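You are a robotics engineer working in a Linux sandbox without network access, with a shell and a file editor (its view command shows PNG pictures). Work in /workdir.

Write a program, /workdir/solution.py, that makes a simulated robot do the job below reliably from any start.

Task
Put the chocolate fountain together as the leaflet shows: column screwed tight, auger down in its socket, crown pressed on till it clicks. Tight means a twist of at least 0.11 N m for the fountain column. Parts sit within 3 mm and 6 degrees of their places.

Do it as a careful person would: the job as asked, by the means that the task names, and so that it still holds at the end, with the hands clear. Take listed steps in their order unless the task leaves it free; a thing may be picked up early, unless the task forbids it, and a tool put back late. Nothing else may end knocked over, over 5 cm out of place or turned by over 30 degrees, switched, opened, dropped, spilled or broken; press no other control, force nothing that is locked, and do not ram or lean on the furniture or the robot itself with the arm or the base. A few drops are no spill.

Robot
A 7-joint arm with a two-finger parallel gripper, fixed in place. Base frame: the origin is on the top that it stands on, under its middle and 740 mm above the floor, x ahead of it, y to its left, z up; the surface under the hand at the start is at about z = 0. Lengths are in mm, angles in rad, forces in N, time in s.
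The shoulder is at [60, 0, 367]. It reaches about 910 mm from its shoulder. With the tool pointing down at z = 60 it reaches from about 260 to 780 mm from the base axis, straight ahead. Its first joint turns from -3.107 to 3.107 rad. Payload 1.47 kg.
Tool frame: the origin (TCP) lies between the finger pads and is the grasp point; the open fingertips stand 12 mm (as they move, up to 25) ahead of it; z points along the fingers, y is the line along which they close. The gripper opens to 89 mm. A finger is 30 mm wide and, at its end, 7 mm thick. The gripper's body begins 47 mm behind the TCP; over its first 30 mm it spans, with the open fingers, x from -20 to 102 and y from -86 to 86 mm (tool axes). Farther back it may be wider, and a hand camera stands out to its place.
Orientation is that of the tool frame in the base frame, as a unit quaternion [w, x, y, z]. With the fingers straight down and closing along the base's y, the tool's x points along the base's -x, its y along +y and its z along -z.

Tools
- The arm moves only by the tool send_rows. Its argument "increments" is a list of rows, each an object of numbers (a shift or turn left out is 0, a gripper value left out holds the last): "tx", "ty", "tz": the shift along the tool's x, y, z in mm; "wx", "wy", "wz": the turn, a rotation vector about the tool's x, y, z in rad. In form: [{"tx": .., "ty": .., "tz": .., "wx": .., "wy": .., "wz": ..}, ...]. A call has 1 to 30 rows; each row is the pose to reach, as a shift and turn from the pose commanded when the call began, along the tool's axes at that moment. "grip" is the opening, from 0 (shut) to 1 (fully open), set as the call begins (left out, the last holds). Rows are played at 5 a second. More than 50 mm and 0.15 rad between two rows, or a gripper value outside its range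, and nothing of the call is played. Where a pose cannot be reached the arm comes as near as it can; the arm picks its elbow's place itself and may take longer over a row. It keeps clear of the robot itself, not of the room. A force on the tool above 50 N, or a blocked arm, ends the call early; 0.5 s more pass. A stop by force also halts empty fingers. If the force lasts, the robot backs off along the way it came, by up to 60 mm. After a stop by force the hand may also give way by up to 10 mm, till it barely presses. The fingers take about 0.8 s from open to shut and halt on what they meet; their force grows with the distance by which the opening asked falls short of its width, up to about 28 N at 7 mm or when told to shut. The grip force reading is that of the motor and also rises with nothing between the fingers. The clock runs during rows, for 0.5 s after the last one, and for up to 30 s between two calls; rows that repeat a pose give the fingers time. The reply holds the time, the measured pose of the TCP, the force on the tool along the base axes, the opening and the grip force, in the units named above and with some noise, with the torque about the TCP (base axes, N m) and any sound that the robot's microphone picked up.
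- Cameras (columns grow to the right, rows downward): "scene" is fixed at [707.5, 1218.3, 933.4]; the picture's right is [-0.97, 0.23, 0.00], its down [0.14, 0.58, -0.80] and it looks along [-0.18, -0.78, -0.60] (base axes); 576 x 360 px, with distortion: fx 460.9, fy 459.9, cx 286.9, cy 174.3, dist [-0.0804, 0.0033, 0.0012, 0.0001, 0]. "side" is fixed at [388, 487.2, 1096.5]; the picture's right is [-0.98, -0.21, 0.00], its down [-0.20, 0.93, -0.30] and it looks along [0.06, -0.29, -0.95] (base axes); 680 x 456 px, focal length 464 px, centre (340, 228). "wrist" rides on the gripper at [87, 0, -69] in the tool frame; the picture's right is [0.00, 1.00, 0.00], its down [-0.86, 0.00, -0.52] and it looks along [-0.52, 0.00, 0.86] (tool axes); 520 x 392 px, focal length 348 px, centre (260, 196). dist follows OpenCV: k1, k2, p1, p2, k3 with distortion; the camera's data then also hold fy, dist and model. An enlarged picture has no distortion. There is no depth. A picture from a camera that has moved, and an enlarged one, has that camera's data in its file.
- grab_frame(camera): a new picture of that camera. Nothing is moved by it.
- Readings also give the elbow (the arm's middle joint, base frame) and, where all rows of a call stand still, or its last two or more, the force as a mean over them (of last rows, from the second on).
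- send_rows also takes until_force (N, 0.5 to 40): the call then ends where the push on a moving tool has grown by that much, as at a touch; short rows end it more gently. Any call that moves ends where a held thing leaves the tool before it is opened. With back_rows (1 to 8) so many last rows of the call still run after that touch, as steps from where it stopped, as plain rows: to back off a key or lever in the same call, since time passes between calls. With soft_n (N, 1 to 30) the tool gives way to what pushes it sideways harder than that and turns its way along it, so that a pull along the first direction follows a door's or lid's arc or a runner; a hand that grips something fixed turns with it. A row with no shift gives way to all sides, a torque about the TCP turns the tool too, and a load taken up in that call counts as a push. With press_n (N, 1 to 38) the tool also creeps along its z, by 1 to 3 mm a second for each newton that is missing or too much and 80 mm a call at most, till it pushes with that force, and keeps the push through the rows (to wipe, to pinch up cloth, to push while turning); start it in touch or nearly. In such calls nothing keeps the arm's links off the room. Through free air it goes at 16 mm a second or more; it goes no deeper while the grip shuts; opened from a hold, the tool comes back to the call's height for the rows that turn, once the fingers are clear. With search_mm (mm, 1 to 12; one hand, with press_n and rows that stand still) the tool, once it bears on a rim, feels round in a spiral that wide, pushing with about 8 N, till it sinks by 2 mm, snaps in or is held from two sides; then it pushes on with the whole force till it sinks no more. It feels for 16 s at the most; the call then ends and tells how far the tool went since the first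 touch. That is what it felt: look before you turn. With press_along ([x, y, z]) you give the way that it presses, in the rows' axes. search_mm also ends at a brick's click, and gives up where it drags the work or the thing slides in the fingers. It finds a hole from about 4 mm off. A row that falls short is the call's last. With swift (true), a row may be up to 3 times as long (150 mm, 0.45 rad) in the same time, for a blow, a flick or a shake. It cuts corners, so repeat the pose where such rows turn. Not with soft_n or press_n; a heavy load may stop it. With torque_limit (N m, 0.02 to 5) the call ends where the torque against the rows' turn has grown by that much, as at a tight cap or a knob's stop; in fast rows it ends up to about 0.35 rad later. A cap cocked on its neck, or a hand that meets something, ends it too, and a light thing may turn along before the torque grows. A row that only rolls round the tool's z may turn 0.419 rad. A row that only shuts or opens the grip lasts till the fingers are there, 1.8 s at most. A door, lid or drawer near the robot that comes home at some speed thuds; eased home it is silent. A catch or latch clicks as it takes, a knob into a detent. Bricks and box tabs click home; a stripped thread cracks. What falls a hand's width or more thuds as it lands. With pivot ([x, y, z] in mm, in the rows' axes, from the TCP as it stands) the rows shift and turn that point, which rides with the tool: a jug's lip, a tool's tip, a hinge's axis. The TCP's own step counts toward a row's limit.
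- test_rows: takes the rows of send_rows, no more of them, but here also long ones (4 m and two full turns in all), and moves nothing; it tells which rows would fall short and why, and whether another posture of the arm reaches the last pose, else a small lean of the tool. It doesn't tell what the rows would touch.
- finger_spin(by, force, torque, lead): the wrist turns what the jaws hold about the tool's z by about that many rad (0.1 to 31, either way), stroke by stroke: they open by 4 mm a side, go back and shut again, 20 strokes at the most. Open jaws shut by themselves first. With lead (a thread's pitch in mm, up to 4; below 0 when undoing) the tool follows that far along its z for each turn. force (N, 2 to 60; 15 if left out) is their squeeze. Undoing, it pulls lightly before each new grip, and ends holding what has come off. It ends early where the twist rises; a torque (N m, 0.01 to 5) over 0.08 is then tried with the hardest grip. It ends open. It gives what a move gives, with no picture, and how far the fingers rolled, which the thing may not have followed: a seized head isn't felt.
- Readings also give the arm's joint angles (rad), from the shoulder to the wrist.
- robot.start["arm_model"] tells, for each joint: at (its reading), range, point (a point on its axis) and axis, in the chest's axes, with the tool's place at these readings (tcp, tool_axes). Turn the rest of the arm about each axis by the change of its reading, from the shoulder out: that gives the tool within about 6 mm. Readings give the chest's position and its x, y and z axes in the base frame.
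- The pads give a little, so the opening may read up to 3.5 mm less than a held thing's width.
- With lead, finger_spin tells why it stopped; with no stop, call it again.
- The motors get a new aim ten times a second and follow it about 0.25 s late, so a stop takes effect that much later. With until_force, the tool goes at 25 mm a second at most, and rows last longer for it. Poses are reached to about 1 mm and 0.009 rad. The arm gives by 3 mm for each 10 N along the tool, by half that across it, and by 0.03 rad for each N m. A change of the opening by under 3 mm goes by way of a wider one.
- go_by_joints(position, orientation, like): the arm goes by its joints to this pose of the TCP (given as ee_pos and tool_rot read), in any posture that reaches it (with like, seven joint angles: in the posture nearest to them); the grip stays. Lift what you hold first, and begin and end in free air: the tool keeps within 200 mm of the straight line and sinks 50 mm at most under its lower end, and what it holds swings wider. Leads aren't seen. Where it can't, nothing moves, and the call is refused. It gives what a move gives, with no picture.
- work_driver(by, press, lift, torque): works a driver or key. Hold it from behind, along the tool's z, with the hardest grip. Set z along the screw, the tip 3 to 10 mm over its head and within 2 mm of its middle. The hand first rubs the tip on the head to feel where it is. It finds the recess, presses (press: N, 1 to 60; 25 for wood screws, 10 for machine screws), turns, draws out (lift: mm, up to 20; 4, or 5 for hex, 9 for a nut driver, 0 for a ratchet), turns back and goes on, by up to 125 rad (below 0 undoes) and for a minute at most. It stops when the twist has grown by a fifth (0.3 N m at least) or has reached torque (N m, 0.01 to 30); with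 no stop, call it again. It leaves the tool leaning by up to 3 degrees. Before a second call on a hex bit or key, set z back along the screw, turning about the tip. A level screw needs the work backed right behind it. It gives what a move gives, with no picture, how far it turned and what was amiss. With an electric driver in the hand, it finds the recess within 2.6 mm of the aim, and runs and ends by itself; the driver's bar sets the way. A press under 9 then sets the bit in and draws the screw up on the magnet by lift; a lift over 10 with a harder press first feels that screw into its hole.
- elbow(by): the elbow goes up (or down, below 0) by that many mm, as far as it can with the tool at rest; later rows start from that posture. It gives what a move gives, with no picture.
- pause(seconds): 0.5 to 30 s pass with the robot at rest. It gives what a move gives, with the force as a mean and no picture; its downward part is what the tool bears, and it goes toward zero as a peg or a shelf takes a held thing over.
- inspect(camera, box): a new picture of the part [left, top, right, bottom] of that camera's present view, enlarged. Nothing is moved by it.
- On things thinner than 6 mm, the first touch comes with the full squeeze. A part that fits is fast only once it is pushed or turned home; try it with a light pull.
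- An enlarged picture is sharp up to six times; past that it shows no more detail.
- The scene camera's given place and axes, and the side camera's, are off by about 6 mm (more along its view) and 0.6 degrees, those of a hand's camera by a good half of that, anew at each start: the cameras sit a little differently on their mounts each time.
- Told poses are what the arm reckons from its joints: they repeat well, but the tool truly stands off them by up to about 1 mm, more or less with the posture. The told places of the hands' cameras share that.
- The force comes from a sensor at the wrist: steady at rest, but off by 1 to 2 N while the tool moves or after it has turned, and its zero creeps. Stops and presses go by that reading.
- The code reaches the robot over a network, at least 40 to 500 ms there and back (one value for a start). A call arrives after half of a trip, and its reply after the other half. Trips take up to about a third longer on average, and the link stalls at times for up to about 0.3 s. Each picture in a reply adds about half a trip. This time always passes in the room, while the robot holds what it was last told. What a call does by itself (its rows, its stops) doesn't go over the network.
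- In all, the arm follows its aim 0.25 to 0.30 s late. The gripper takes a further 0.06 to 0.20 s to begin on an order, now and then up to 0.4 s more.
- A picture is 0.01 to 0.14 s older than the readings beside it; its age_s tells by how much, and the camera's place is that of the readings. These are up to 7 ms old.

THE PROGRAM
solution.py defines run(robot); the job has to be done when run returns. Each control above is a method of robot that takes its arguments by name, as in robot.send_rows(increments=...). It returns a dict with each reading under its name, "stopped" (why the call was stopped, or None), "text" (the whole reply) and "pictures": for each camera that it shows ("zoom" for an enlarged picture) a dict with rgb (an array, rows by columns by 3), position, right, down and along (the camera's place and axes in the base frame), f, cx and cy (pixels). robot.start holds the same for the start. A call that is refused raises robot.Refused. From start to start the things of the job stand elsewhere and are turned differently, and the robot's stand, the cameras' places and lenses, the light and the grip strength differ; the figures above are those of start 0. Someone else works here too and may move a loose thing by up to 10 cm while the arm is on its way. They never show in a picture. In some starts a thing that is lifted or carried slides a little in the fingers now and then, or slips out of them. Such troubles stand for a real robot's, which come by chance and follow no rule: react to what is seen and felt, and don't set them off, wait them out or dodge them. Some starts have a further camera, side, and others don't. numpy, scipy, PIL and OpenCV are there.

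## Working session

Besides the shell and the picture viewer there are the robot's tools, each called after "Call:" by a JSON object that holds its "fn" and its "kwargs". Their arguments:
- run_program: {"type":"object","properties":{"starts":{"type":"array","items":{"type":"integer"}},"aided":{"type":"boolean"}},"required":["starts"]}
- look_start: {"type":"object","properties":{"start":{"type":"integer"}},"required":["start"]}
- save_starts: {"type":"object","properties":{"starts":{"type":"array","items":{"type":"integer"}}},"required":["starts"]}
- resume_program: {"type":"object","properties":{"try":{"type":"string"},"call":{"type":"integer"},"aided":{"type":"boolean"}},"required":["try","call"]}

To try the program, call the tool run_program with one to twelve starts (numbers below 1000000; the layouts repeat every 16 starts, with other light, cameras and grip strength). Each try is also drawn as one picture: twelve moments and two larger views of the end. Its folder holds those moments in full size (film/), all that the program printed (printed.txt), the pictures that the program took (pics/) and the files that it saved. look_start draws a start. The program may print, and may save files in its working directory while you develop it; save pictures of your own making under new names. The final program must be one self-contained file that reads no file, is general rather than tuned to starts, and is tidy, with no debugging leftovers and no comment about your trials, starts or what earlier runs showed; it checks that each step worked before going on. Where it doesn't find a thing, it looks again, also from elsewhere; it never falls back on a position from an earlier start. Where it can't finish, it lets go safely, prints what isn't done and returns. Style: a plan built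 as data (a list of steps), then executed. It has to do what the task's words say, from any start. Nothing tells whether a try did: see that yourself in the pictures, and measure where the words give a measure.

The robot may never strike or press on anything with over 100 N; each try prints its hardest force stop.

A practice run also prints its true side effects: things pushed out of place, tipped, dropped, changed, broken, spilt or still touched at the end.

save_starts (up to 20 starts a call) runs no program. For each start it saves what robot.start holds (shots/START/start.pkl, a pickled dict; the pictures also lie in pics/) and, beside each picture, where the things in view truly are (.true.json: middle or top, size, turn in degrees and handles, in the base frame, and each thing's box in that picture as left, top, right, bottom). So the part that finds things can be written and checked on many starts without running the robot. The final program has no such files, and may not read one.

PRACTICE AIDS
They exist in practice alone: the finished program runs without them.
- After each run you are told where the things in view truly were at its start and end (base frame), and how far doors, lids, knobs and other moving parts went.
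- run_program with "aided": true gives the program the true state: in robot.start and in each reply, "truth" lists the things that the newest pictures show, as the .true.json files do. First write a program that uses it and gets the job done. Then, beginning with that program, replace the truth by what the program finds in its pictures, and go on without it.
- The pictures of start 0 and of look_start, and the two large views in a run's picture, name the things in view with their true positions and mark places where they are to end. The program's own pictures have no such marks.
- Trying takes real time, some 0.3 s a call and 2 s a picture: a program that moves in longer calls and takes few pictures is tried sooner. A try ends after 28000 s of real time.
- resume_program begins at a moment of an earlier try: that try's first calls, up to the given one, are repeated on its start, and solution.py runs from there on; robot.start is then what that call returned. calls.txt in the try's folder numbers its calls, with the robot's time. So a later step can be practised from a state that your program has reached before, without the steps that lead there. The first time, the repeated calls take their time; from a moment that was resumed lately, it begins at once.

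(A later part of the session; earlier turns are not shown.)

```bash
cd /workdir && sed -n 178,215p src/40_eyes.py && diff <(cat src/[0-8]*.py) <(cat dev/src_043/[0-8]*.py) | grep -c '^[<>]'; ls runs | tail -5; cat dev/x_exp3.py
```

```text
            score, T = polished(view, shape, Sight(score, T), [tilt for tilt in tilts if tilt % 180 == 0], others)
        floor = self.room.ground(part_balls(shape, T)[:, :3]).min()
        sunk, to_eye = max(0.0, resting(shape, T, floor)[2, 3] - T[2, 3] - 0.5), view.eye - shape.middle(T)
        return Sight(score, shifted(T, sunk * to_eye / max(to_eye[2], norm(to_eye) / 2)))

    def cross_check(self, name, T):
        """Adds a look from another side to the latest, which showed the part at pose T or nearer."""
        shape, others, first = self.room.shapes[name], self.room.others(name), self.latest
        to_eye = unit(first.eye - shape.middle(T))
        self.face(shape.middle(T), 340, 35, bearing_of(to_eye) + 2, name)
        views = [first, self.snap(surroundings(shape, T, 35))]
        sight = best_of(refine(views, shape, shifted(T, nearer * to_eye), others, blur=3) for nearer in range(-8, 41, 4))
        return min((in_the_open(view, shape, refine([view], shape, sight.pose, others, slack=[1e-3] * 6), others)
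                    for view in views), key=lambda single: single.score)

    def confirm(self, name, T):
        """Goes to look at the pose T. If the part is there, notes just how it stands."""
        shape = self.room.shapes[name]
        small = shape.height < 50
        resting_tilts = (0, *PARTS[name].fallen) if small and shape.middle(T)[2] < 70 else ()
        try:
            self.face(shape.middle(T), 380, 45 if shape.height > 100 and T[2, 2] > 0.5 else 30, target=name)
            sight = self.spot(name, T, likely_tilts(name, T), 20, resting_tilts)
            score, T = in_the_open(self.latest, shape, sight, self.room.others(name))
            there = score > CERTAIN and (T[2, 2] > 0.7 or not small)
            if not there and score > 0.3 and name != 'base':
                score, T = self.cross_check(name, T)
                there = score > 0.39
        except NoWay:
            return False
        if there:
            self.room.parts[name] = T
        return there

    def in_bowl(self, name):
        """The part's pose in the base's bowl, if looks from three sides agree on one."""
        base, views, fits = self.room.parts['base'], [], []
        for bearing in around(3) + self.arm.variety * self.arm.chance.random():
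96
043_start172
044_start160
044_start164
044_start165
044_start171


# ---- experiments: drop parts over the bowl
_sb=search_bowl
def search_bowl(view,name,*a):
    r=_sb(view,name,*a);_log(f' bowl#{_S["n"]}',name,len(r));return r
def dropit(job,name):
    arm,room=job.arm,job.room
    job.fetch(name);job.check_hold();job.bring_over(name);job.note_loss()
    off={'column':55,'auger':50,'large tier':75,'medium tier':70,'small tier':60,'crown':60,'guide':60}[name]
    arm.line(shifted(arm.tcp,-off*unit(arm.tcp[:3,3]*[1,1,0])))
    if name=='auger': arm.line(shifted(arm.tcp,-120*Z))
    job.release();room.parts[name]=resting(SHAPES[name],room.parts[name],10);_log('DROPPED',name,'call',_S['calls'])
    arm.call('pause',seconds=2);r=arm.call('grab_frame',camera='scene')
    print('dropped',[(t['name'],t['centre'],t['tilt']) for t in r.get('truth',[]) if all(w in t['name'] for w in name.split()) and ('guide' in t['name'])==(name=='guide')])
def run(robot):
    job=Job(robot)
    for step in PLAN:
        if step.action is Job.place:
            name=step.arguments[0];k=int(job.room.board[1,3]>0)
            if k or name!='column':
                try: dropit(job,name)
                except Trouble as e: print('drop',name,e)
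        if not carried_out(job,step):
            print('FAILED',step.words);carried_out(job,PLAN[-1])
            return
ATTEMPTS=6
```

```bash
cd /workdir && wc -l src/*.py && awk 'length>120 {print FILENAME": "FNR}' src/*.py && cat dev/build.sh && cat src/40_eyes.py
```

```text
  102 src/00_head.py
  240 src/10_shapes.py
  236 src/20_vision.py
  175 src/25_search.py
  391 src/30_arm.py
  328 src/40_eyes.py
  413 src/50_job.py
   42 src/60_plan.py
 1927 total
src/40_eyes.py: 189
#!/bin/bash
cd /workdir; cat src/[0-8]*.py "$@" > solution.py
# ---------------------------------------------------------------- looking with the hand camera

SURE, CERTAIN = 0.34, 0.43
WORTH_A_LOOK = (0.1, 0.17, 0.17)
SWEEP_SPOTS = [(-280, -130, 0), (-280, 110, 0), (0, 200, 0), (280, 150, 0), (280, -130, 0), (0, -170, 0)]
CALIBRATION_LOOKS = [(380, 32, 0), (220, 32, 2), (220, 58, 2.6), (220, 4, 0), (220, 32, -2), (240, 58, -1.2)]


def surroundings(shape, T, margin):
    return (part_balls(shape, T)[:, None, :3] + margin * np.r_[np.eye(3), -np.eye(3)]).reshape(-1, 3)


class Eyes:
    """Takes pictures, and keeps the room's record of where the parts are."""

    def __init__(self, arm):
        self.arm, self.mount, self.latest = arm, CAMERA_MOUNT, None
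        self.lens = View.of(arm.robot.start['pictures']['wrist'])

    @property
    def room(self):
        return self.arm.room

    def snap(self, points=None):
        """A picture of the hand camera at rest, enlarged so far as it still holds the given points."""
        self.arm.call('pause', seconds=0.5)
        tcp, gap = self.arm.tcp, self.arm.gap
        if points is None:
            picture = self.arm.call('grab_frame', camera='wrist')['pictures']['wrist']
        else:
            self.lens.camera = tcp @ self.mount
            pixels = self.lens.project(points)
            middle = np.clip(pixels, 30, self.lens.size - 30).mean(0)
            low = np.maximum(np.minimum(pixels.min(0), middle - 30), 0)
            high = np.minimum(np.maximum(pixels.max(0), middle + 30), self.lens.size)
            picture = self.arm.call('inspect', camera='wrist', box=[int(v) for v in (*low, *high)])['pictures']['zoom']
        view = self.latest = View.of(picture)
        view.camera = tcp @ self.mount
        tip = tip_reach(gap)
        for side in (1, -1):
            for half_width, inner, outer, front, back in ((17, -0.7, 7.5, -1, 42), (10, 5, 13, 7, 42),
                                                          (15, 0, 32, 40, 62)):
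                view.cover(carry(tcp, corners((-half_width, half_width), side * (gap / 2 + np.array([inner, outer])),
                                              (tip - front, tip - back))))
        return view

    def face(self, point, distance, slant=30.0, bearing=None, target=None):
        """Brings the camera to look at the point from about that distance, slant (degrees) and bearing.

        With target, a part's name, nothing else should stand in the line of sight.
        """
        poses, costs = [], []
        for far, tip, azimuth in product((1, 1.3, 1.7, 2.2), (4, 18, 32, 46, 58), around(12)):
            back = np.cos(np.radians(tip)) * Z + np.sin(np.radians(tip)) * heading(azimuth)
            eye = point + far * distance * back
            cost = 1.5 * (far - 1) + abs(tip - slant) / 25
            if bearing is not None:
                cost += 1.5 * (1 - np.cos(azimuth - bearing))
            if target:
                probes = point + min(SHAPES[target].reach, 50) * np.array([heading(a) for a in around(6)])
                sight_lines = np.linspace(probes, eye, 60)[4:]
                cost += 6 * np.mean(self.room.distance(sight_lines, (target,), ground=False).min(0) < 4)
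            camera = frame(eye, -back, heading(azimuth + np.pi / 2))
            for roll in around(6):
                poses.append([camera @ pose(turn=roll * Z) @ pose(turn=-0.08 * X) @ inv(self.mount)])
                costs.append(cost + 1.5 * max(0.0, poses[-1][0][2, 2] + 0.8))
        hand = np.r_[self.arm.hand_balls(), finger_balls(FULL_GAP), palm_balls(FULL_GAP)]
        self.arm.travel(self.arm.routes(poses, hand, 28, np.array(costs)))
        if not self.arm.held and self.arm.gap < FULL_GAP - 2:
            self.arm.set_gap(FULL_GAP)

    def sweep(self, slant=0):
        """Pictures of the whole bench."""
        views = []
        for spot in carry(self.room.board, SWEEP_SPOTS):
            with suppress(NoWay):
                self.face(spot, 480, slant)
                views.append(self.snap())
        if not views:
            raise Trouble('the arm cannot look over the bench')
        return views

    def survey(self):
        """Maps the bench and the things on it, and measures how the camera sits on the hand."""
        fixed = [View.of(self.arm.call('grab_frame', camera=camera)['pictures'][camera])
                 for camera in ('scene', 'side') if camera in self.arm.robot.start['pictures']]
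        board = next((T for T in (find_board([view]) for view in fixed) if T is not None), None)
        if board is None:
            raise Trouble('the work board is not in sight')
        room = self.arm.room = Room(board)
        views = self.sweep()
        self.map_bench(views)
        room.unknown_below = SHAPES['auger'].height + BOARD_TOP
        self.find('base', views)
        self.calibrate(views)
        self.map_bench(views)
        room.parts['auger'] = room.parts['holder'] = room.board @ pose(HOLDER_ON_BOARD)
        for name in ('large tier', 'medium tier', 'small tier', 'crown', 'guide', 'column'):
            sights = search(views, name, (0, 4) if name == 'column' else (0,), room.spots(SEARCH_CELL), room)
            if name == 'column' and not any(sight.score > 0.4 for sight in sights):
                sights += search(views, name, PARTS[name].fallen, room.spots(SEARCH_CELL), room)
            if sights:
                room.parts[name] = best_of(sights).pose
        room.unknown_below = 0.0

    def map_bench(self, views):
        board = find_board(views)
        if board is None:
            raise Trouble('the hand camera does not show the work board')
        halved = [view.reduced(2) for view in views]
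        self.room.board = refine(halved, SHAPES['board'], board, blur=10, slack=ON_THE_BENCH).pose
        self.room.leaflet = find_leaflet(views, self.room.board)

    def calibrate(self, sweep):
        """Finds the camera's mount from looks at the base and at the fingers, and corrects the sweep by it."""
        shape, T = SHAPES['base'], self.room.parts['base']
        views, fits = [], []
        for distance, slant, bearing in CALIBRATION_LOOKS:
            self.face(on_axis(T, 75), distance, slant, bearing_of(T[:3, 3]) + bearing)
            view = self.snap(carry(T, corners((-105, 105), (-105, 105), (60, 100))))
            sight = match(view, shape, attitudes(shape, T, (0, 3)), 15)
            if sight.score > SURE:
                views.append(view)
                fits.append(sight.pose)
        if len(views) < len(CALIBRATION_LOOKS) - 1:
            raise Trouble('the base went out of sight')
        mount, T, off = calibrate(views, fits, shape, self.mount)
        if off > 1.2:
            raise Trouble(f'the looks at the base disagree by {off:.1f} mm')
        blurred = View(np.mean([view.rgb for view in sweep], 0), mount, self.lens.f, self.lens.centre)
        fingers = refine([blurred], fingers_shape(FULL_GAP), pose(), blur=4, slack=(5, 5, 5, 1e-4, 1e-4, 1e-4)).pose
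        for view in sweep:
            view.camera = view.camera @ inv(self.mount) @ mount
        self.mount = inv(fingers) @ mount
        for view in sweep + views:
            view.camera = view.camera @ inv(mount) @ self.mount
        T = refine(views, shape, T, blur=2.5).pose
        self.room.parts['base'] = frame(T[:3, 3], T[:3, 2], self.room.board[:3, 0])

    def read_name_plate(self):
        """Tells by its name plate how the base, and with it the auger's six-sided socket, is turned."""
        base, best = self.room.parts['base'], 0.0
        bearing = bearing_of(-base[:3, 1])
        for _ in range(5):
            self.face(on_axis(base, 50), 280, 90, bearing)
            score, T = find_name_plate(self.snap(surroundings(SHAPES['base'], base, 0)), self.room)
            bearing = bearing_of(-T[:3, 1]) if score > 0.15 else bearing + 2.2
            if score > max(best, 0.15):
                self.room.parts['base'], best = T, score
            if best > 0.7:
                break

    def read_flight_end(self):
        """Tells by the upper end of its flight how the auger is turned. Looks closely till two looks agree."""
        shape, T = SHAPES['auger'], self.room.parts['auger']
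        guesses, turns = [T @ pose(turn=spin * Z) for spin in np.linspace(-0.6, 0.6, 9)], [T[:3, 0]]
        for side in (-1.6, -2.3, -0.9, 1.2):
            self.face(on_axis(T, 170), 230, 40, bearing_of(T[:3, :3] @ heading(side)))
            view = self.snap(carry(T, corners((-16, 16), (-16, 16), (130, 205))))
            turn = match(view, shape, guesses, 3, keep=9, slack=(3, 3, 1, 0.01, 0.01, 0.5)).pose[:3, 0]
            if any(degrees_between(turn, earlier) < 4 for earlier in turns):
                self.room.parts['auger'] = frame(T[:3, 3], T[:3, 2], turn)
                return
            turns.append(turn)

    def spot(self, name, T, tilts, span, resting_tilts=()):
        """Looks for the part near the pose T, from where the camera is. It cannot have sunk into the bench.

        It may be tipped from T by one of the tilts, or rest on the bench there at one of the resting tilts.
        """
        shape, others = self.room.shapes[name], self.room.others(name)
        view, middle = self.snap(surroundings(shape, T, span + 4)), shape.middle(T)
        at_rest = [resting(shape, guess, self.room.ground(middle))
                   for guess in attitudes(shape, pose(middle - shape.height / 2 * Z), resting_tilts)]
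        score, T = best_of(match(view, shape, guesses, span, others, keep=6, slack=(30, 30, 1, 0.5, 0.5, 0.5))
                           for guesses in (attitudes(shape, T, tilts), at_rest) if guesses)
        if lying_rod(shape, T):
            score, T = polished(view, shape, Sight(score, T), [tilt for tilt in tilts if tilt % 180 == 0], others)
        floor = self.room.ground(part_balls(shape, T)[:, :3]).min()
        sunk, to_eye = max(0.0, resting(shape, T, floor)[2, 3] - T[2, 3] - 0.5), view.eye - shape.middle(T)
        return Sight(score, shifted(T, sunk * to_eye / max(to_eye[2], norm(to_eye) / 2)))

    def cross_check(self, name, T):
        """Adds a look from another side to the latest, which showed the part at pose T or nearer."""
        shape, others, first = self.room.shapes[name], self.room.others(name), self.latest
        to_eye = unit(first.eye - shape.middle(T))
        self.face(shape.middle(T), 340, 35, bearing_of(to_eye) + 2, name)
        views = [first, self.snap(surroundings(shape, T, 35))]
        sight = best_of(refine(views, shape, shifted(T, nearer * to_eye), others, blur=3) for nearer in range(-8, 41, 4))
        return min((in_the_open(view, shape, refine([view], shape, sight.pose, others, slack=[1e-3] * 6), others)
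                    for view in views), key=lambda single: single.score)

    def confirm(self, name, T):
        """Goes to look at the pose T. If the part is there, notes just how it stands."""
        shape = self.room.shapes[name]
        small = shape.height < 50
        resting_tilts = (0, *PARTS[name].fallen) if small and shape.middle(T)[2] < 70 else ()
        try:
            self.face(shape.middle(T), 380, 45 if shape.height > 100 and T[2, 2] > 0.5 else 30, target=name)
            sight = self.spot(name, T, likely_tilts(name, T), 20, resting_tilts)
            score, T = in_the_open(self.latest, shape, sight, self.room.others(name))
            there = score > CERTAIN and (T[2, 2] > 0.7 or not small)
            if not there and score > 0.3 and name != 'base':
                score, T = self.cross_check(name, T)
                there = score > 0.39
        except NoWay:
            return False
        if there:
            self.room.parts[name] = T
        return there

    def in_bowl(self, name):
        """The part's pose in the base's bowl, if looks from three sides agree on one."""
        base, views, fits = self.room.parts['base'], [], []
        for bearing in around(3) + self.arm.variety * self.arm.chance.random():
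            spot = on_axis(base, 72) + 55 * heading(bearing)
            self.face(spot + 40 * Z, 380, 32, bearing)
            views.append(self.snap(surroundings(SHAPES['base'], base, 60)))
            fits += search_bowl(views[-1], name, spot, self.room)
        sight = best_of(refine(views, SHAPES[name], T, self.room.others(name), blur=4) for T in fits)
        if sight.score > 0.22:
            yield sight.pose

    def on_bench(self, name, views, spots):
        """Poses in which the part may rest round those spots of the bench."""
        for tilts in filter(None, (PARTS[name].tilts[:2], PARTS[name].fallen)):
            sights = zip(search(views, name, tilts, spots, self.room), WORTH_A_LOOK)
            yield from (sight.pose for sight, least in sights if sight.score > least)

    def candidates(self, name, last, earlier):
        """Poses in which a lost part may be: near its last known pose first, then all over the bench."""
        spots = self.room.spots(SEARCH_CELL)
        if last is not None:
            with suppress(NoWay):
                self.face(last[:3, 3], 430, 15)
                yield from self.on_bench(name, [self.snap()], spots[norm(spots[:, :2] - last[:2, 3], axis=1) < 220])
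        yield from self.on_bench(name, earlier or self.sweep(), spots)
        if name != 'base':
            with suppress(NoWay):
                yield from self.in_bowl(name)
        yield from self.on_bench(name, self.sweep(35), spots)

    def find(self, name, earlier=()):
        """Makes sure of where the part is, and searches for it if it is not where it was."""
        room, last = self.room, self.room.parts.get(name)
        if last is not None and self.confirm(name, last):
            return
        room.parts.pop(name, None)
        known_below = room.unknown_below
        room.unknown_below = max(known_below, room.shapes[name].height + BOARD_TOP)
        try:
            if not any(self.confirm(name, T) for T in self.candidates(name, last, earlier)):
                raise Trouble(f'the {name} is nowhere to be seen')
        finally:
            room.unknown_below = known_below
            if last is not None:
                room.parts.setdefault(name, last)

    def check_hand(self):
        """Measures how the held part sits between the fingers.

        It may be as it was, have sunk, or have swung too; the simplest of these that fits the picture counts.
        """
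        arm, shape = self.arm, SHAPES[self.arm.held]
        view = self.snap(np.r_[surroundings(shape, arm.part, 10), surroundings(shape, shifted(arm.part, -20 * Z), 5)])
        pads = frame(on_axis(arm.tcp, tip_reach(arm.gap) - 6), arm.tcp[:3, 1], -Z)
        view.camera, T = inv(pads) @ view.camera, inv(pads) @ arm.part
        others = [(other, inv(pads) @ place) for other, place in self.room.others()]
        unmoved = refine([view], shape, T, others, slack=(0.05, 0.05, 1, 0.02, 0.02, 2e-3))
        shifts = corners(range(0, 41, 5), range(-25, 26, 5) if unmoved.score < 0.5 else [0], [0])
        guesses = [pose(shift, angle * Z) @ T for shift in shifts for angle in np.arange(-8, 9) * 4 / shape.reach]
        pad = carry(arm.tcp, corners((-12, 0, 12), [arm.gap / 2], tip_reach(arm.gap) - np.arange(0, 31, 6)))
        guesses = [T] + [guess for guess in guesses if shape.distance(pads @ guess, pad).min() < 3]
        swung = match(view, shape, guesses, 4, others, level=False, keep=10, slack=(20, 20, 1, 0.02, 0.02, 0.4))
        sunk = refine([view], shape, swung.pose, others, slack=(20, 0.02, 1, 0.02, 0.02, 1e-3), expected=T)
        score, T = best_of([Sight(unmoved.score + 0.08, unmoved.pose), Sight(sunk.score + 0.05, sunk.pose), swung])
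        if arm.held == 'guide':
            rolled = [match(view, shape, attitudes(shape, guess, (0,), 3), 3, others, level=False,
                            slack=(2, 3, 1, 0.3, 0.04, 0.04)) for guess in (T, unmoved.pose)]
            score, T = best_of([Sight(score, T), *rolled])
        if score > SURE:
            arm.in_hand = inv(arm.tcp) @ pads @ T
        return score > SURE

    def check_fountain(self):
        """Sees, past the held part, that the fountain is still there, and just where."""
        arm, shape, T = self.arm, self.room.shapes['base'], self.room.parts['base']
        view = self.snap(surroundings(shape, T, 3))
        others = [(SHAPES[arm.held], arm.part), *self.room.others('base')]
        sight = refine([view], shape, T, others, slack=(0.3, 0.3, 0.05, 1e-4, 1e-4, 1e-4))
        if sight.score > 0.25:
            self.room.parts['base'] = sight.pose
        return sight.score > 0.12 or Trace(view, shape, T, 1, others).weights.sum() < 100

    def side_look(self, name, rise, bearing):
        """A close picture of the part that far above its seat, with the camera's pose in the fountain's frame."""
        room, shape, fountain = self.room, SHAPES[name], self.room.shapes['base']
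        self.face(on_axis(room.seat(name), rise + shape.height - 15), 250, 58, bearing)
        view = self.snap(surroundings(fountain, room.parts['base'], 5))
        sight = match(view, fountain, [room.parts['base']], 8, [(shape, room.seat(name) @ pose(rise * Z))],
                      slack=(3, 3, 0.2, 2e-3, 2e-3, 2e-3))
        if sight.score < SURE:
            self.find('base')
            room.parts[name] = room.seat(name) @ pose(rise * Z)
            raise Trouble('the fountain was not where it had stood')
        room.parts['base'] = sight.pose
        T = room.seat(name) @ pose(rise * Z)
        showing = carry(T, view.outline(shape, T, 3, [(fountain, sight.pose)])[0])
        view = self.snap((showing[:, None] + corners((-10, 10), (-10, 10), (-10 - rise, 25))).reshape(-1, 3))
        view.camera = inv(sight.pose) @ view.camera
        return view

    def measure(self, name):
        """Looks from two sides at how the part sits on the fountain. Tells whether it is there at all."""
        room, shape = self.room, SHAPES[name]
        rise = max(0.0, local(room.seat(name), room.parts[name][:3, 3])[2])
        views = [self.side_look(name, rise, None)]
        views.append(self.side_look(name, rise, bearing_of(room.parts['base'][:3, :3] @ -views[0].eye)))
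        others, slack = [(room.shapes['base'], pose())], (1, 1, 20, 0.05, 0.05, 0.5)
        guesses = [T for up in np.arange(0, rise + 26, 5)
                   for T in attitudes(shape, pose((PARTS[name].seat + up) * Z), (0,))]
        fits = [match(view, shape, guesses, 4, others, level=False, slack=slack).pose for view in views]
        sight = best_of(refine(views, shape, T, others, blur=2.5, slack=slack) for T in fits)
        if sight.score > SURE:
            room.parts[name] = room.parts['base'] @ sight.pose
        return sight.score > SURE
```

```bash
cd /workdir && cat dev/x_exp3.py dev/x_log.py; diff -r dev/src_043 src | wc -l
```

```text
# ---- experiments: drop parts over the bowl
_sb=search_bowl
def search_bowl(view,name,*a):
    r=_sb(view,name,*a);_log(f' bowl#{_S["n"]}',name,len(r));return r
def dropit(job,name):
    arm,room=job.arm,job.room
    job.fetch(name);job.check_hold();job.bring_over(name);job.note_loss()
    off={'column':55,'auger':50,'large tier':75,'medium tier':70,'small tier':60,'crown':60,'guide':60}[name]
    arm.line(shifted(arm.tcp,-off*unit(arm.tcp[:3,3]*[1,1,0])))
    if name=='auger': arm.line(shifted(arm.tcp,-120*Z))
    job.release();room.parts[name]=resting(SHAPES[name],room.parts[name],10);_log('DROPPED',name,'call',_S['calls'])
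    arm.call('pause',seconds=2);r=arm.call('grab_frame',camera='scene')
    print('dropped',[(t['name'],t['centre'],t['tilt']) for t in r.get('truth',[]) if all(w in t['name'] for w in name.split()) and ('guide' in t['name'])==(name=='guide')])
def run(robot):
    job=Job(robot)
    for step in PLAN:
        if step.action is Job.place:
            name=step.arguments[0];k=int(job.room.board[1,3]>0)
            if k or name!='column':
                try: dropit(job,name)
                except Trouble as e: print('drop',name,e)
        if not carried_out(job,step):
            print('FAILED',step.words);carried_out(job,PLAN[-1])
            return
ATTEMPTS=6


# ---- dev logging
import pickle,time,os,traceback
np.set_printoptions(suppress=True,linewidth=200,precision=1)
_L=open('log.txt','w');_S={'n':0,'arm':None,'view':None}
def _log(*a):
    print('%6.1f'%_S['arm'].reading['time_s'],*a,file=_L,flush=True)
def _desc(T,sh=None): return f"{(sh.middle(T) if sh else T[:3,3])} ax{(np.degrees(T[:2,2]))} t{degrees_between(T[:3,2],Z):.1f} yaw{np.degrees(bearing_of(T[:3,0])):.0f}"
def _wrap(cls,name,after=None,before=None):
    f=getattr(cls,name)
    def g(self,*a,**k):
        b=before(self,*a,**k) if before else None
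        try: r=f(self,*a,**k)
        except Trouble as e:
            if not getattr(e,'seen',0): e.seen=1;_log('!!',name,e)
            raise
        if after: after(self,r,b,*a,**k)
        return r
    setattr(cls,name,g)
def _call(self,r,b,c,**k):
    _S['arm']=self;_S['calls']=_S.get('calls',0)+1
    extra=[l for l in r['text'].split('\n') if l and ':' not in l and c not in('inspect','grab_frame')]
    if c=='go_by_joints' and np.abs(self.joints-k['like']).max()>0.35: _log('  joints off',(self.joints-k['like']).round(2).tolist())
    if r.get('stopped') or r.get('heard') or extra or 'search_mm' in k: _log('  call',_S['calls'],c,str(r.get('stopped')).replace('the force on the tool changed by as much as was asked','TOUCH').split('; the comm')[0],r.get('heard'),extra,r.get('ee_pos'),'F',r.get('wrist_force'),'M',r.get('moment'),'gap',r.get('finger_gap'),r.get('fingers rolled',''))
_wrap(Arm,'call',_call)
def _snap(self,v,b,points=None):
    _S['n']+=1;os.makedirs('d',exist_ok=True);room=self.room;arm=self.arm
    _S.setdefault('all',[]).append(dict(jpg=cv2.imencode('.png',v.rgb)[1],camera=v.camera.copy(),f=v.f,centre=v.centre,free=np.packbits(v.free),tcp=arm.tcp,gap=arm.gap,q=arm.joints,held=arm.held,grip=arm.grip and tuple(arm.grip),in_hand=arm.in_hand,parts=dict(room.parts),built=list(room.built),board=room.board,leaflet=room.leaflet,mount=self.mount,call=_S['calls']))
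    d=_S['all'][-1];d['size']=v.size;del d['jpg']
    pickle.dump(_S['all'],open('snaps.pkl','wb'))
_wrap(Eyes,'snap',_snap)
_m=match
def match(*a,**k):
    s=_m(*a,**k);_S.setdefault('sc',[]).append(round(float(s.score),2));return s
_r=refine
def refine(*a,**k):
    s=_r(*a,**k);_S['rs']=round(float(s.score),2);_S['mx']=max(_S.get('mx',0),_S['rs']);return s
_se=search
def search(views,name,tilts,*a):
    t=time.process_time();r=_se(views,name,tilts,*a);_log(' search',name,tilts,len(views),[(round(float(s.score),2),SHAPES[name].middle(s.pose).round()) for s in r[:2]],'%.0fs'%(time.process_time()-t));return r
_wrap(Eyes,'spot',lambda s,r,b,n,T,*a,**k:_log(f' spot#{_S["n"]}',n,'%.2f'%r.score,_desc(r.pose,SHAPES[n]),'d',SHAPES[n].middle(r.pose)-SHAPES[n].middle(T)))
_wrap(Eyes,'cross_check',lambda s,r,b,n,T:_log(f' cross#{_S["n"]}',n,'%.2f'%r.score,_desc(r.pose,SHAPES[n])))
_wrap(Eyes,'confirm',lambda s,r,b,n,T:r and _log('  confirmed',n))
_wrap(Eyes,'calibrate',lambda s,r,b,*a:_log(' calib',_S['sc'][-6:],s.mount[:3,3]-CAMERA_MOUNT[:3,3],_desc(s.room.parts['base'])))
_wrap(Eyes,'check_hand',lambda s,r,b:_log(f' hand#{_S["n"]}',r,_S['mx'],'d',s.arm.in_hand[:3,3]-b[:3,3],np.degrees(turn_of(s.arm.in_hand@inv(b))),'y%.1f'%s.arm.in_hand[1,3],'gap',s.arm.gap),lambda s:(_S.update(mx=0),s.arm.in_hand)[1])
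_wrap(Eyes,'check_fountain',lambda s,r,b:_log(f' fount#{_S["n"]}',r,_S['rs'],'d',s.room.parts['base'][:3,3]-b[:3,3]),lambda s:s.room.parts['base'])
_wrap(Eyes,'measure',lambda s,r,b,n,*a,**k:_log(f' measure#{_S["n"]}',n,r,_S['sc'][-4:],_S['rs'],_desc(pose(-SHAPES[n].height/2*Z)@inv(s.room.seat(n))@s.room.parts[n],SHAPES[n]),'base',_desc(s.room.parts['base'])))
_wrap(Eyes,'read_name_plate',lambda s,r,b:_log(f' plate#{_S["n"]}',_desc(s.room.parts['base'])))
_wrap(Eyes,'read_flight_end',lambda s,r,b:_log(f' flight#{_S["n"]}',_S['sc'][-1],_desc(s.room.parts['auger'])))
_wrap(Job,'pick',lambda s,r,b,n:_log(' picked',n,r,'lean %.0f'%np.degrees(np.arctan2(-s.arm.in_hand[0,2],-s.arm.in_hand[2,2])),'gap',s.arm.gap))
_wrap(Job,'lower',lambda s,r,b,*a:_log(' lower',a,r,'%.1f'%s.above_seat()))
_wrap(Job,'set_down',lambda s,r,n:_log(' set_down',n,_desc(s.room.parts[n],SHAPES[n])),lambda s:s.arm.held)
_co=carried_out
def carried_out(job,step):
    _S['arm']=job.arm;_log('==',step.words,'call',_S.get('calls',0))
    try: return _co(job,step)
    except Exception: _log(traceback.format_exc());raise
119
```

```bash
cd /workdir && cat src/50_job.py src/60_plan.py
```

```text
# ---------------------------------------------------------------- handling the parts

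STAND_OFF, LIFT, CARRYING_HEIGHT = 70.0, 45.0, 70.0
CREEP = dict(step=1.5, until_force=4)
GUARDED = dict(step=5, until_force=5)
LIFTING = dict(step=5, until_force=12)
THREAD_PITCH, TIGHTENING, SOCKET_DEPTH = 3.0, 0.25, 18.0


def tool_poses(T, grip, count=24):
    """The tool's poses for that grip on a part at pose T, all round the part's axis."""
    return [T @ pose(turn=spin * Z) @ grip.tool for spin in around(count)]


def grip_balls(grip):
    return np.r_[finger_balls(grip.width), finger_balls(grip.opening), palm_balls(grip.opening)]


def backed(tool, far=STAND_OFF):
    return tool @ pose(-far * Z)


def least_cost(routes, default):
    return routes[0].cost if routes else default


def out_of_line(name, T):
    """By how much a six-sided part at pose T in its seat's frame is turned from where it should be."""
    return ((bearing_of(T[:3, 0]) + np.pi / 6) % (np.pi / 3) - np.pi / 6) * bool(SHAPES[name].spin_period)


def leaning(name, tool, tilt):
    """The pose of the part at rest at the origin, tilted by so many degrees as to raise the tool that holds it."""
    shape = SHAPES[name]
    T = pose(turn=np.radians(tilt) * unit(np.cross(tool[:3, 2], -Z) + 1e-3 * tool[:3, 1]))
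    return resting(shape, shifted(T, -shape.middle(T)), 0)


def least_tilt(name, grip):
    """The least tilt at which the part can be let go on the bench with that grip."""
    balls = np.r_[grip_balls(grip), [WRIST_BALL]]
    for tilt in PARTS[name].rights + PARTS[name].fallen:
        if np.all(carry(leaning(name, grip.tool, tilt) @ grip.tool, balls[:, :3])[:, 2] > balls[:, 3] + 2):
            return tilt
    return 180


class Job:
    """The steps of the plan. Each checks its result, and may be begun anew after a Trouble."""

    def __init__(self, robot):
        self.arm = Arm(robot)
        self.eyes = Eyes(self.arm)

    @property
    def room(self):
        return self.arm.room

    def hover(self, name):
        """How far above its seat the part is clear of the fountain."""
        return self.room.shapes['base'].height + 25 - PARTS[name].seat

    def threaded(self, name, T):
        """Whether the part at pose T is on the fountain, at whatever height."""
        p = local(self.room.seat(name), T[:3, 3])
        return norm(p[:2]) < 10 and p[2] < self.hover(name) - 15 and T[2, 2] > 0.8

    def seat_routes(self, name, grip, margin=1.5):
        """Routes from above that bring the part to its seat; a six-sided one in line with the base."""
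        seat = self.room.seat(name)
        paths = [[shifted(T, rise * seat[:3, 2]) for rise in np.linspace(self.hover(name), 0, 4)] + [backed(T)]
                 for T in tool_poses(seat, grip, 6 if SHAPES[name].spin_period else 24)]
        return self.arm.routes(paths, grip_balls(grip), margin, skip=(name,))

    def pick_routes(self, name, T, cramped=False):
        """Ways to take the part at pose T, as grips and tool poses, and their routes.

        Grips with which the part can be put on come first, then those with which it can be set upright.
        cramped: the fingers open no more than they must, and more ways are tried.
        """
        ways, routes, keyed = [], [], name == 'guide' or (name == 'auger' and T[2, 2] > 0.9)
        for grip in PARTS[name].grips:
            grip = grip._replace(opening=grip.width + 8) if cramped else grip
            tools = tool_poses(T, grip, 96 if cramped else 12 if keyed else 24)
            paths = [[backed(G, share * STAND_OFF) for share in (1, 0.5, 0.2, 0)]
                     + [shifted(G, share * LIFT * Z) for share in (0.5, 1)] for G in tools]
            found = self.arm.routes(paths, grip_balls(grip), 2, grip.cost, skip=(name,))
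            if found:
                onward = least_cost(self.seat_routes(name, grip), 10 + least_tilt(name, grip) / 20)
                routes += [Route(cost + onward, len(ways) + index, joints) for cost, index, joints in found]
            ways += [(grip, G) for G in tools]
        return ways, sorted(routes, key=lambda route: route.cost)

    def pick(self, name):
        arm, room = self.arm, self.room
        roomy, cramped = (self.pick_routes(name, room.parts[name], tight) for tight in (False, True))
        ways, routes = cramped if least_cost(cramped[1], 99) + 6 < least_cost(roomy[1], 99) else roomy
        arm.grip, tool = ways[arm.travel(routes)]
        tool = self.follow(name, tool, 8)
        self.approach(name, tool)
        try:
            arm.settle(self.follow(name, tool, 4), 0.4)
            arm.set_gap(0, 4)
            if not -4.5 < arm.gap - arm.grip.width < 3:
                raise Trouble(f'the fingers closed to {arm.gap:.0f} mm, not on the {arm.grip.width} mm of the {name}')
        except Trouble:
            self.release()
            raise
        arm.held, arm.in_hand, arm.clicked = name, inv(arm.tcp) @ room.parts.pop(name), False
        if name == 'auger' and norm(arm.part[:3, 3] - room.parts['holder'][:3, 3]) < 10:
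            room.parts['holder'] = pose(arm.part[:3, 3])
        if not self.threaded(name, arm.part) and not arm.line(shifted(arm.tcp, LIFT * Z), **LIFTING):
            raise Trouble(f'lifting the {name} was stopped: {arm.reading["stopped"]}')

    def follow(self, name, tool, span):
        """Looks at the part again, and moves the tool pose along with what has changed."""
        before = self.room.parts[name]
        score, T = self.eyes.spot(name, before, (0, 4), span)
        if score < SURE or norm(T[:3, 3] - before[:3, 3]) > 4 * span:
            raise Trouble(f'the {name} is no longer where it was seen')
        unspun = frame(T[:3, 3], T[:3, 2], before[:3, 0])
        self.room.parts[name] = T if name == 'guide' else unspun
        tool, balls = unspun @ inv(before) @ tool, grip_balls(self.arm.grip)
        if np.any(self.room.distance(carry(tool, balls[:, :3]), (name,)) < balls[:, 3] - 2):
            raise Trouble(f'the {name} has to be approached another way')
        return tool

    def approach(self, name, tool):
        self.arm.set_gap(self.arm.grip.opening)
        self.arm.settle(backed(tool), 0.6)
        if not self.arm.line(tool, **GUARDED) and norm(self.arm.tcp[:3, 3] - tool[:3, 3]) > 2.5:
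            self.arm.line(backed(tool), step=10)
            raise Trouble(f'the fingers met something on their way to the {name}')

    def release(self):
        """Opens the fingers and draws them back."""
        arm = self.arm
        if arm.held:
            self.room.parts[arm.held], arm.held = arm.part, None
        arm.set_gap(arm.grip.opening, 3)
        arm.line(backed(arm.tcp), **GUARDED)

    def note_loss(self):
        """If the fingers have closed on nothing, or on the fountain, counts the part as having fallen straight down."""
        arm, name = self.arm, self.arm.held
        if not name:
            return
        T, seat = arm.part, self.room.seat(name)
        over_fountain = norm(local(seat, T[:3, 3])[:2]) < 15
        if arm.gap < 0.15 * arm.grip.width or (over_fountain and name != 'column' and arm.gap < arm.grip.width - 5.5):
            fallen = resting(SHAPES[name], T, self.room.ground(T[:3, 3]))
            arm.held, self.room.parts[name] = None, seat if over_fountain else fallen
            arm.set_gap(arm.grip.opening)
            raise Trouble(f'the {name} slipped out of the fingers')

    def check_hold(self):
        """Looks at the held part. Deep in its fit it is mostly hidden, and can only have slid along its axis."""
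        arm, before = self.arm, self.arm.in_hand
        deep = self.threaded(arm.held, arm.part) and self.above_seat() < PARTS[arm.held].entry - 50
        seen = self.eyes.check_hand()
        self.note_loss()
        if deep:
            arm.in_hand = before @ pose(local(before, arm.in_hand[:3, 3]) * Z)
        elif not seen:
            raise BadHold(f'the {arm.held} does not show where it should be held')

    def above_seat(self):
        return local(self.room.seat(self.arm.held), self.arm.part[:3, 3])[2]

    def over_seat(self, rise):
        """The tool pose that holds the part in line with the fountain, that far above its seat."""
        name, seat = self.arm.held, self.room.seat(self.arm.held)
        T = frame(on_axis(seat, rise), seat[:3, 2], self.arm.part[:3, 0])
        return T @ pose(turn=-out_of_line(name, inv(seat) @ T) * Z) @ inv(self.arm.in_hand)

    def onward_routes(self):
        """The routes to the seat for the part just as it is held."""
        return self.seat_routes(self.arm.held, self.arm.grip._replace(tool=inv(self.arm.in_hand)), -0.5)

    def aim(self):
        """Looks at the fountain and the held part, and brings them into line."""
        if not self.eyes.check_fountain():
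            raise BadHold('the fountain is no longer where it was seen')
        self.check_hold()
        self.arm.settle(self.over_seat(self.above_seat()))

    def lower(self, name, feel):
        """Creeps down till the part touches; if that is too soon, feels round by so many mm for the way on."""
        arm, part = self.arm, PARTS[name]
        stages = [rise for rise in (part.entry + 4, part.entry + 1, part.proud - 5) if rise < self.above_seat() - 1]
        touched = not all(arm.line(self.over_seat(rise), **CREEP) for rise in stages)
        self.note_loss()
        if feel and self.above_seat() > part.proud + 2.5:
            down = -self.room.parts['base'][:3, 2] @ arm.tcp[:3, :3]
            feel += 4 * (name == 'auger' and self.above_seat() > part.entry - 8)
            arm.call('send_rows', increments=[{'tz': 0.0}] * 3, press_n=5, press_along=down.tolist(), search_mm=feel)
            if name == 'guide':
                arm.line(self.over_seat(self.above_seat() + 0.5), **CREEP)
        return touched and self.above_seat() < part.proud + 2.5

    def bring_over(self, name):
        """Carries the held part low to a clear spot beside the fountain, and only there up and over it."""
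        arm, shape = self.arm, SHAPES[name]
        routes = self.onward_routes()
        if not routes:
            raise BadHold(f'the {name} has to be put down and gripped anew')
        above = arm.model.tcp(routes[0].joints)[0]
        foot = carry(above, arm.in_hand[:3, 3])
        spots, costs = self.free_spots(max(shape.radius, 45), foot)
        paths = [[shifted(above, spot + height * Z - foot) for height in np.linspace(CARRYING_HEIGHT, foot[2], 4)]
                 for spot in spots]
        with suppress(NoWay):
            arm.travel(arm.routes(paths, arm.hand_balls(), 25, costs))
        arm.rise(self.hover(name) + 30 - self.above_seat())
        arm.travel(routes)

    def thread(self, name):
        """Lowers the held part along the fountain's axis till it rests; a loose tier may slide down the last bit."""
        arm, entry = self.arm, PARTS[name].entry
        if self.above_seat() > entry + 12:
            self.aim()
            if not self.onward_routes():
                raise BadHold(f'the {name} has shifted too far in the fingers')
            arm.line(self.over_seat(entry + 8), **GUARDED)
        spins = iter((0, 0.52, -0.26, -0.52))
        for feel in (0, 3, 3, 3, 5):
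            self.note_loss()
            if feel or arm.reading['stopped']:
                arm.line(self.over_seat(self.above_seat() + 8), **LIFTING)
            if feel and name == 'auger' and self.above_seat() < SOCKET_DEPTH + 12:
                arm.in_hand = arm.in_hand @ pose(turn=next(spins) * Z)
            self.aim()
            if (feel and 'tier' in name and not self.onward_routes()) or self.lower(name, feel):
                return
        raise BadHold(f'the {name} stays {self.above_seat():.0f} mm above its seat')

    def lift_off(self, name):
        """Draws the held part back up the fountain's axis, or leaves it there if it sticks."""
        arm = self.arm
        up = (self.hover(name) - self.above_seat()) * self.room.parts['base'][:3, 2]
        if not arm.line(shifted(arm.tcp, up), **LIFTING) and self.threaded(name, arm.part):
            self.release()

    def put_on(self, name):
        arm = self.arm
        if not self.threaded(name, arm.part):
            self.bring_over(name)
        try:
            self.thread(name)
        except Trouble:
            self.note_loss()
            if arm.held:
                self.lift_off(name)
            raise
        self.release()

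    def free_spots(self, reach, near):
        """Level spots on the bench with room for a thing of that reach, and how unhandy each is."""
        room = self.room
        spots = room.spots(40)
        b = np.abs(local(room.board, spots)[:, :2])
        free = np.minimum(room.distance(spots + 20 * Z, ground=False), room.distance(spots + 90 * Z, ground=False))
        from_hand, from_near = (norm(spots[:, :2] - point[:2], axis=1) for point in (self.arm.tcp[:3, 3], near))
        from_edge = (TABLE_HALF - b).min(1)
        costs = (2 * (np.abs((b - BOARD_HALF).max(1)) < reach + 10) + 100 / np.clip(free, 1, 120)
                 + 300 / from_edge + np.abs(norm(spots, axis=1) - 500) / 300 + from_hand / 500 + from_near / 400)
        usable = np.flatnonzero((free > reach + 15) & (from_edge > 100))
        best = usable[np.argsort(costs[usable])][:40]
        return spots[best], costs[best]

    def resting_places(self, name):
        """Groups of poses in which the held part may be left, with their costs, the better groups first."""
        room = self.room
        spots, costs = self.free_spots(SHAPES[name].reach, room.board[:3, 3])
        for tilt in PARTS[name].rights + PARTS[name].fallen:
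            T = leaning(name, inv(self.arm.in_hand), tilt)
            places = [pose(spot + room.ground(spot) * Z, spin * Z) @ T for spot, spin in product(spots, around(12))]
            yield places, np.repeat(costs, 12), tilt in PARTS[name].fallen
        if name == 'auger':
            yield [room.parts['holder'] @ pose(turn=spin * Z) for spin in around(12)], 0.0, False

    def set_down(self):
        """Puts the held part on a free spot from which it can be taken up better: upright, if the grip allows."""
        arm, name = self.arm, self.arm.held
        for places, costs, fallen in self.resting_places(name):
            tools = [place @ inv(arm.in_hand) for place in places]
            paths = [[shifted(G, STAND_OFF * Z), G, backed(G)] for G in tools]
            routes = arm.routes(paths, grip_balls(arm.grip), 1.5, costs)[:25]
            if fallen:
                routes.sort(key=lambda way: way.cost + least_cost(self.pick_routes(name, places[way.index])[1], 99))
            with suppress(NoWay):
                tool = tools[arm.travel(routes)]
                self.note_loss()
                if arm.line(shifted(tool, 10 * Z), **GUARDED):
                    arm.line(shifted(tool, -8 * Z), **CREEP)
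                self.release()
                T = self.room.parts[name]
                T = T if fallen else pose(SHAPES[name].middle(T))
                self.room.parts[name] = resting(SHAPES[name], T, self.room.ground(T[:3, 3]))
                return
        raise Trouble(f'there is no place to put the {name} down')

    def misfit(self, name, proud):
        """What is wrong with how the part sits in its seat, where it may stand proud by so much; or None."""
        T = inv(self.room.seat(name)) @ self.room.parts[name]
        beside, above, askew = norm(SHAPES[name].middle(T)[:2]), T[2, 3], degrees_between(T[:3, 2], Z)
        if name == 'guide':
            askew = np.hypot(askew, np.degrees(out_of_line(name, T)))
        if beside > 2.6 or not -2 < above < proud + 2 or askew > 4:
            return f'the {name} is {above:.1f} mm above and {beside:.1f} mm beside its seat, {askew:.0f} degrees askew'
        return None

    def verify(self, name, proud=0.0):
        fault = self.misfit(name, proud) if self.eyes.measure(name) else f'the {name} does not show in its seat'
        if fault:
            raise Trouble(fault)
        if not proud:
            self.room.build(name)

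    def survey(self):
        self.eyes.survey()

    def fetch(self, name):
        """Finds the part and takes it up, unless it turns out to be in its seat."""
        room = self.room
        if name in room.parts and self.threaded(name, room.parts[name]) and self.eyes.measure(name):
            if not self.misfit(name, PARTS[name].proud):
                return
        else:
            if SHAPES[name].spin_period:
                self.eyes.read_name_plate()
            self.eyes.find(name)
            if name == 'auger':
                self.eyes.read_flight_end()
        self.pick(name)

    def place(self, name):
        """Fetches the part and puts it on the fountain."""
        try:
            if not self.arm.held:
                self.fetch(name)
            if self.arm.held:
                self.check_hold()
                self.put_on(name)
        except Trouble as trouble:
            self.note_loss()
            if self.arm.held and isinstance(trouble, (BadHold, NoWay)):
                self.set_down()
                self.eyes.find('base')
            raise
        self.verify(name, PARTS[name].proud)

    def reach_over(self, name, grip):
        """Brings the fingers down along the fountain's axis to the part that stands on it."""
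        arm, room = self.arm, self.room
        rise = local(room.seat(name), room.parts[name][:3, 3])[2]
        room.parts[name] = room.seat(name) @ pose(rise * Z)
        arm.grip, tools = grip, tool_poses(room.parts[name], grip)
        tool = tools[arm.travel(arm.routes([[backed(G), G] for G in tools], grip_balls(grip), 2, skip=(name,)))]
        try:
            tool = shifted(tool, self.follow(name, tool, 8)[:3, 3] - tool[:3, 3])
        except Trouble:
            self.eyes.find('base')
            raise
        self.approach(name, tool)
        arm.settle(tool)

    def screw(self, name):
        """Turns the column onto its thread till it is tight."""
        self.reach_over(name, PARTS[name].grips[0])
        before = self.arm.tcp[2, 3]
        stop = self.arm.call('finger_spin', by=20, force=15, lead=THREAD_PITCH, torque=TIGHTENING)['stopped']
        self.room.parts[name] = shifted(self.room.parts[name], (self.arm.tcp[2, 3] - before) * Z)
        self.release()
        if 'torque asked for' not in str(stop):
            raise Trouble(f'the twist did not rise to {TIGHTENING} N m: {stop}')
        self.verify(name)

    def press(self, name):
        """Presses on the crown's rim with the fingertips till it clicks, unless it has clicked already."""
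        arm = self.arm
        if not arm.clicked:
            self.reach_over(name, across((0, 15, SHAPES[name].height + 5, 44, 0))[0]._replace(opening=44))
            above = arm.tcp
            for force in (7, 14, 25):
                if not arm.clicked:
                    arm.line(backed(above, -8 - force / 3), step=1, until_force=force)
                    arm.line(above, step=5)
            self.release()
        if not arm.clicked and not self.holds_fast(name):
            raise Trouble(f'the {name} has not clicked home')
        self.verify(name)

    def holds_fast(self, name):
        """Tries the part on the fountain with a light pull."""
        arm = self.arm
        self.reach_over(name, PARTS[name].grips[0])
        arm.set_gap(0, 4)
        seated = arm.tcp
        fast = not arm.line(backed(seated, 4), step=0.5, until_force=3)
        arm.line(seated, step=0.5)
        self.release()
        return fast

    def withdraw(self):
        """Leaves the hand empty and well above the work."""
        if self.room is not None:
            self.note_loss()
            if self.arm.held:
                self.set_down()
            self.eyes.face(carry(self.room.board, SWEEP_SPOTS[-1]), 570, 0)


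# ---------------------------------------------------------------- the plan

Step = namedtuple('Step', 'words action arguments')

PLAN = [
    Step('find the parts', Job.survey, ()),
    Step('set the column on the base', Job.place, ('column',)),
    Step('screw the column tight', Job.screw, ('column',)),
    Step('lower the auger into its socket', Job.place, ('auger',)),
    Step('put on the large tier', Job.place, ('large tier',)),
    Step('put on the medium tier', Job.place, ('medium tier',)),
    Step('put on the small tier', Job.place, ('small tier',)),
    Step('set the crown on the column', Job.place, ('crown',)),
    Step('press the crown till it clicks', Job.press, ('crown',)),
    Step('put on the auger guide', Job.place, ('guide',)),
    Step('take the hand away', Job.withdraw, ()),
]
ATTEMPTS, MOST_KNOCKS = 14, 2


def carried_out(job, step):
    """Tries the step till it works. Later attempts vary the viewpoints and grips."""
    for attempt in range(ATTEMPTS):
        job.arm.variety = min(attempt, 2)
        try:
            step.action(job, *step.arguments)
            return True
        except (Trouble, ValueError, cv2.error) as trouble:
            print(f'Trying to {step.words}: {trouble}.')
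        if job.arm.knocks >= MOST_KNOCKS:
            break
    return False


def run(robot):
    job = Job(robot)
    for number, step in enumerate(PLAN):
        if not carried_out(job, step):
            carried_out(job, PLAN[-1])
            print('Not done:', '; '.join(left.words for left in PLAN[number:-1]) or step.words)
            return
    print('The fountain is put together.')
```

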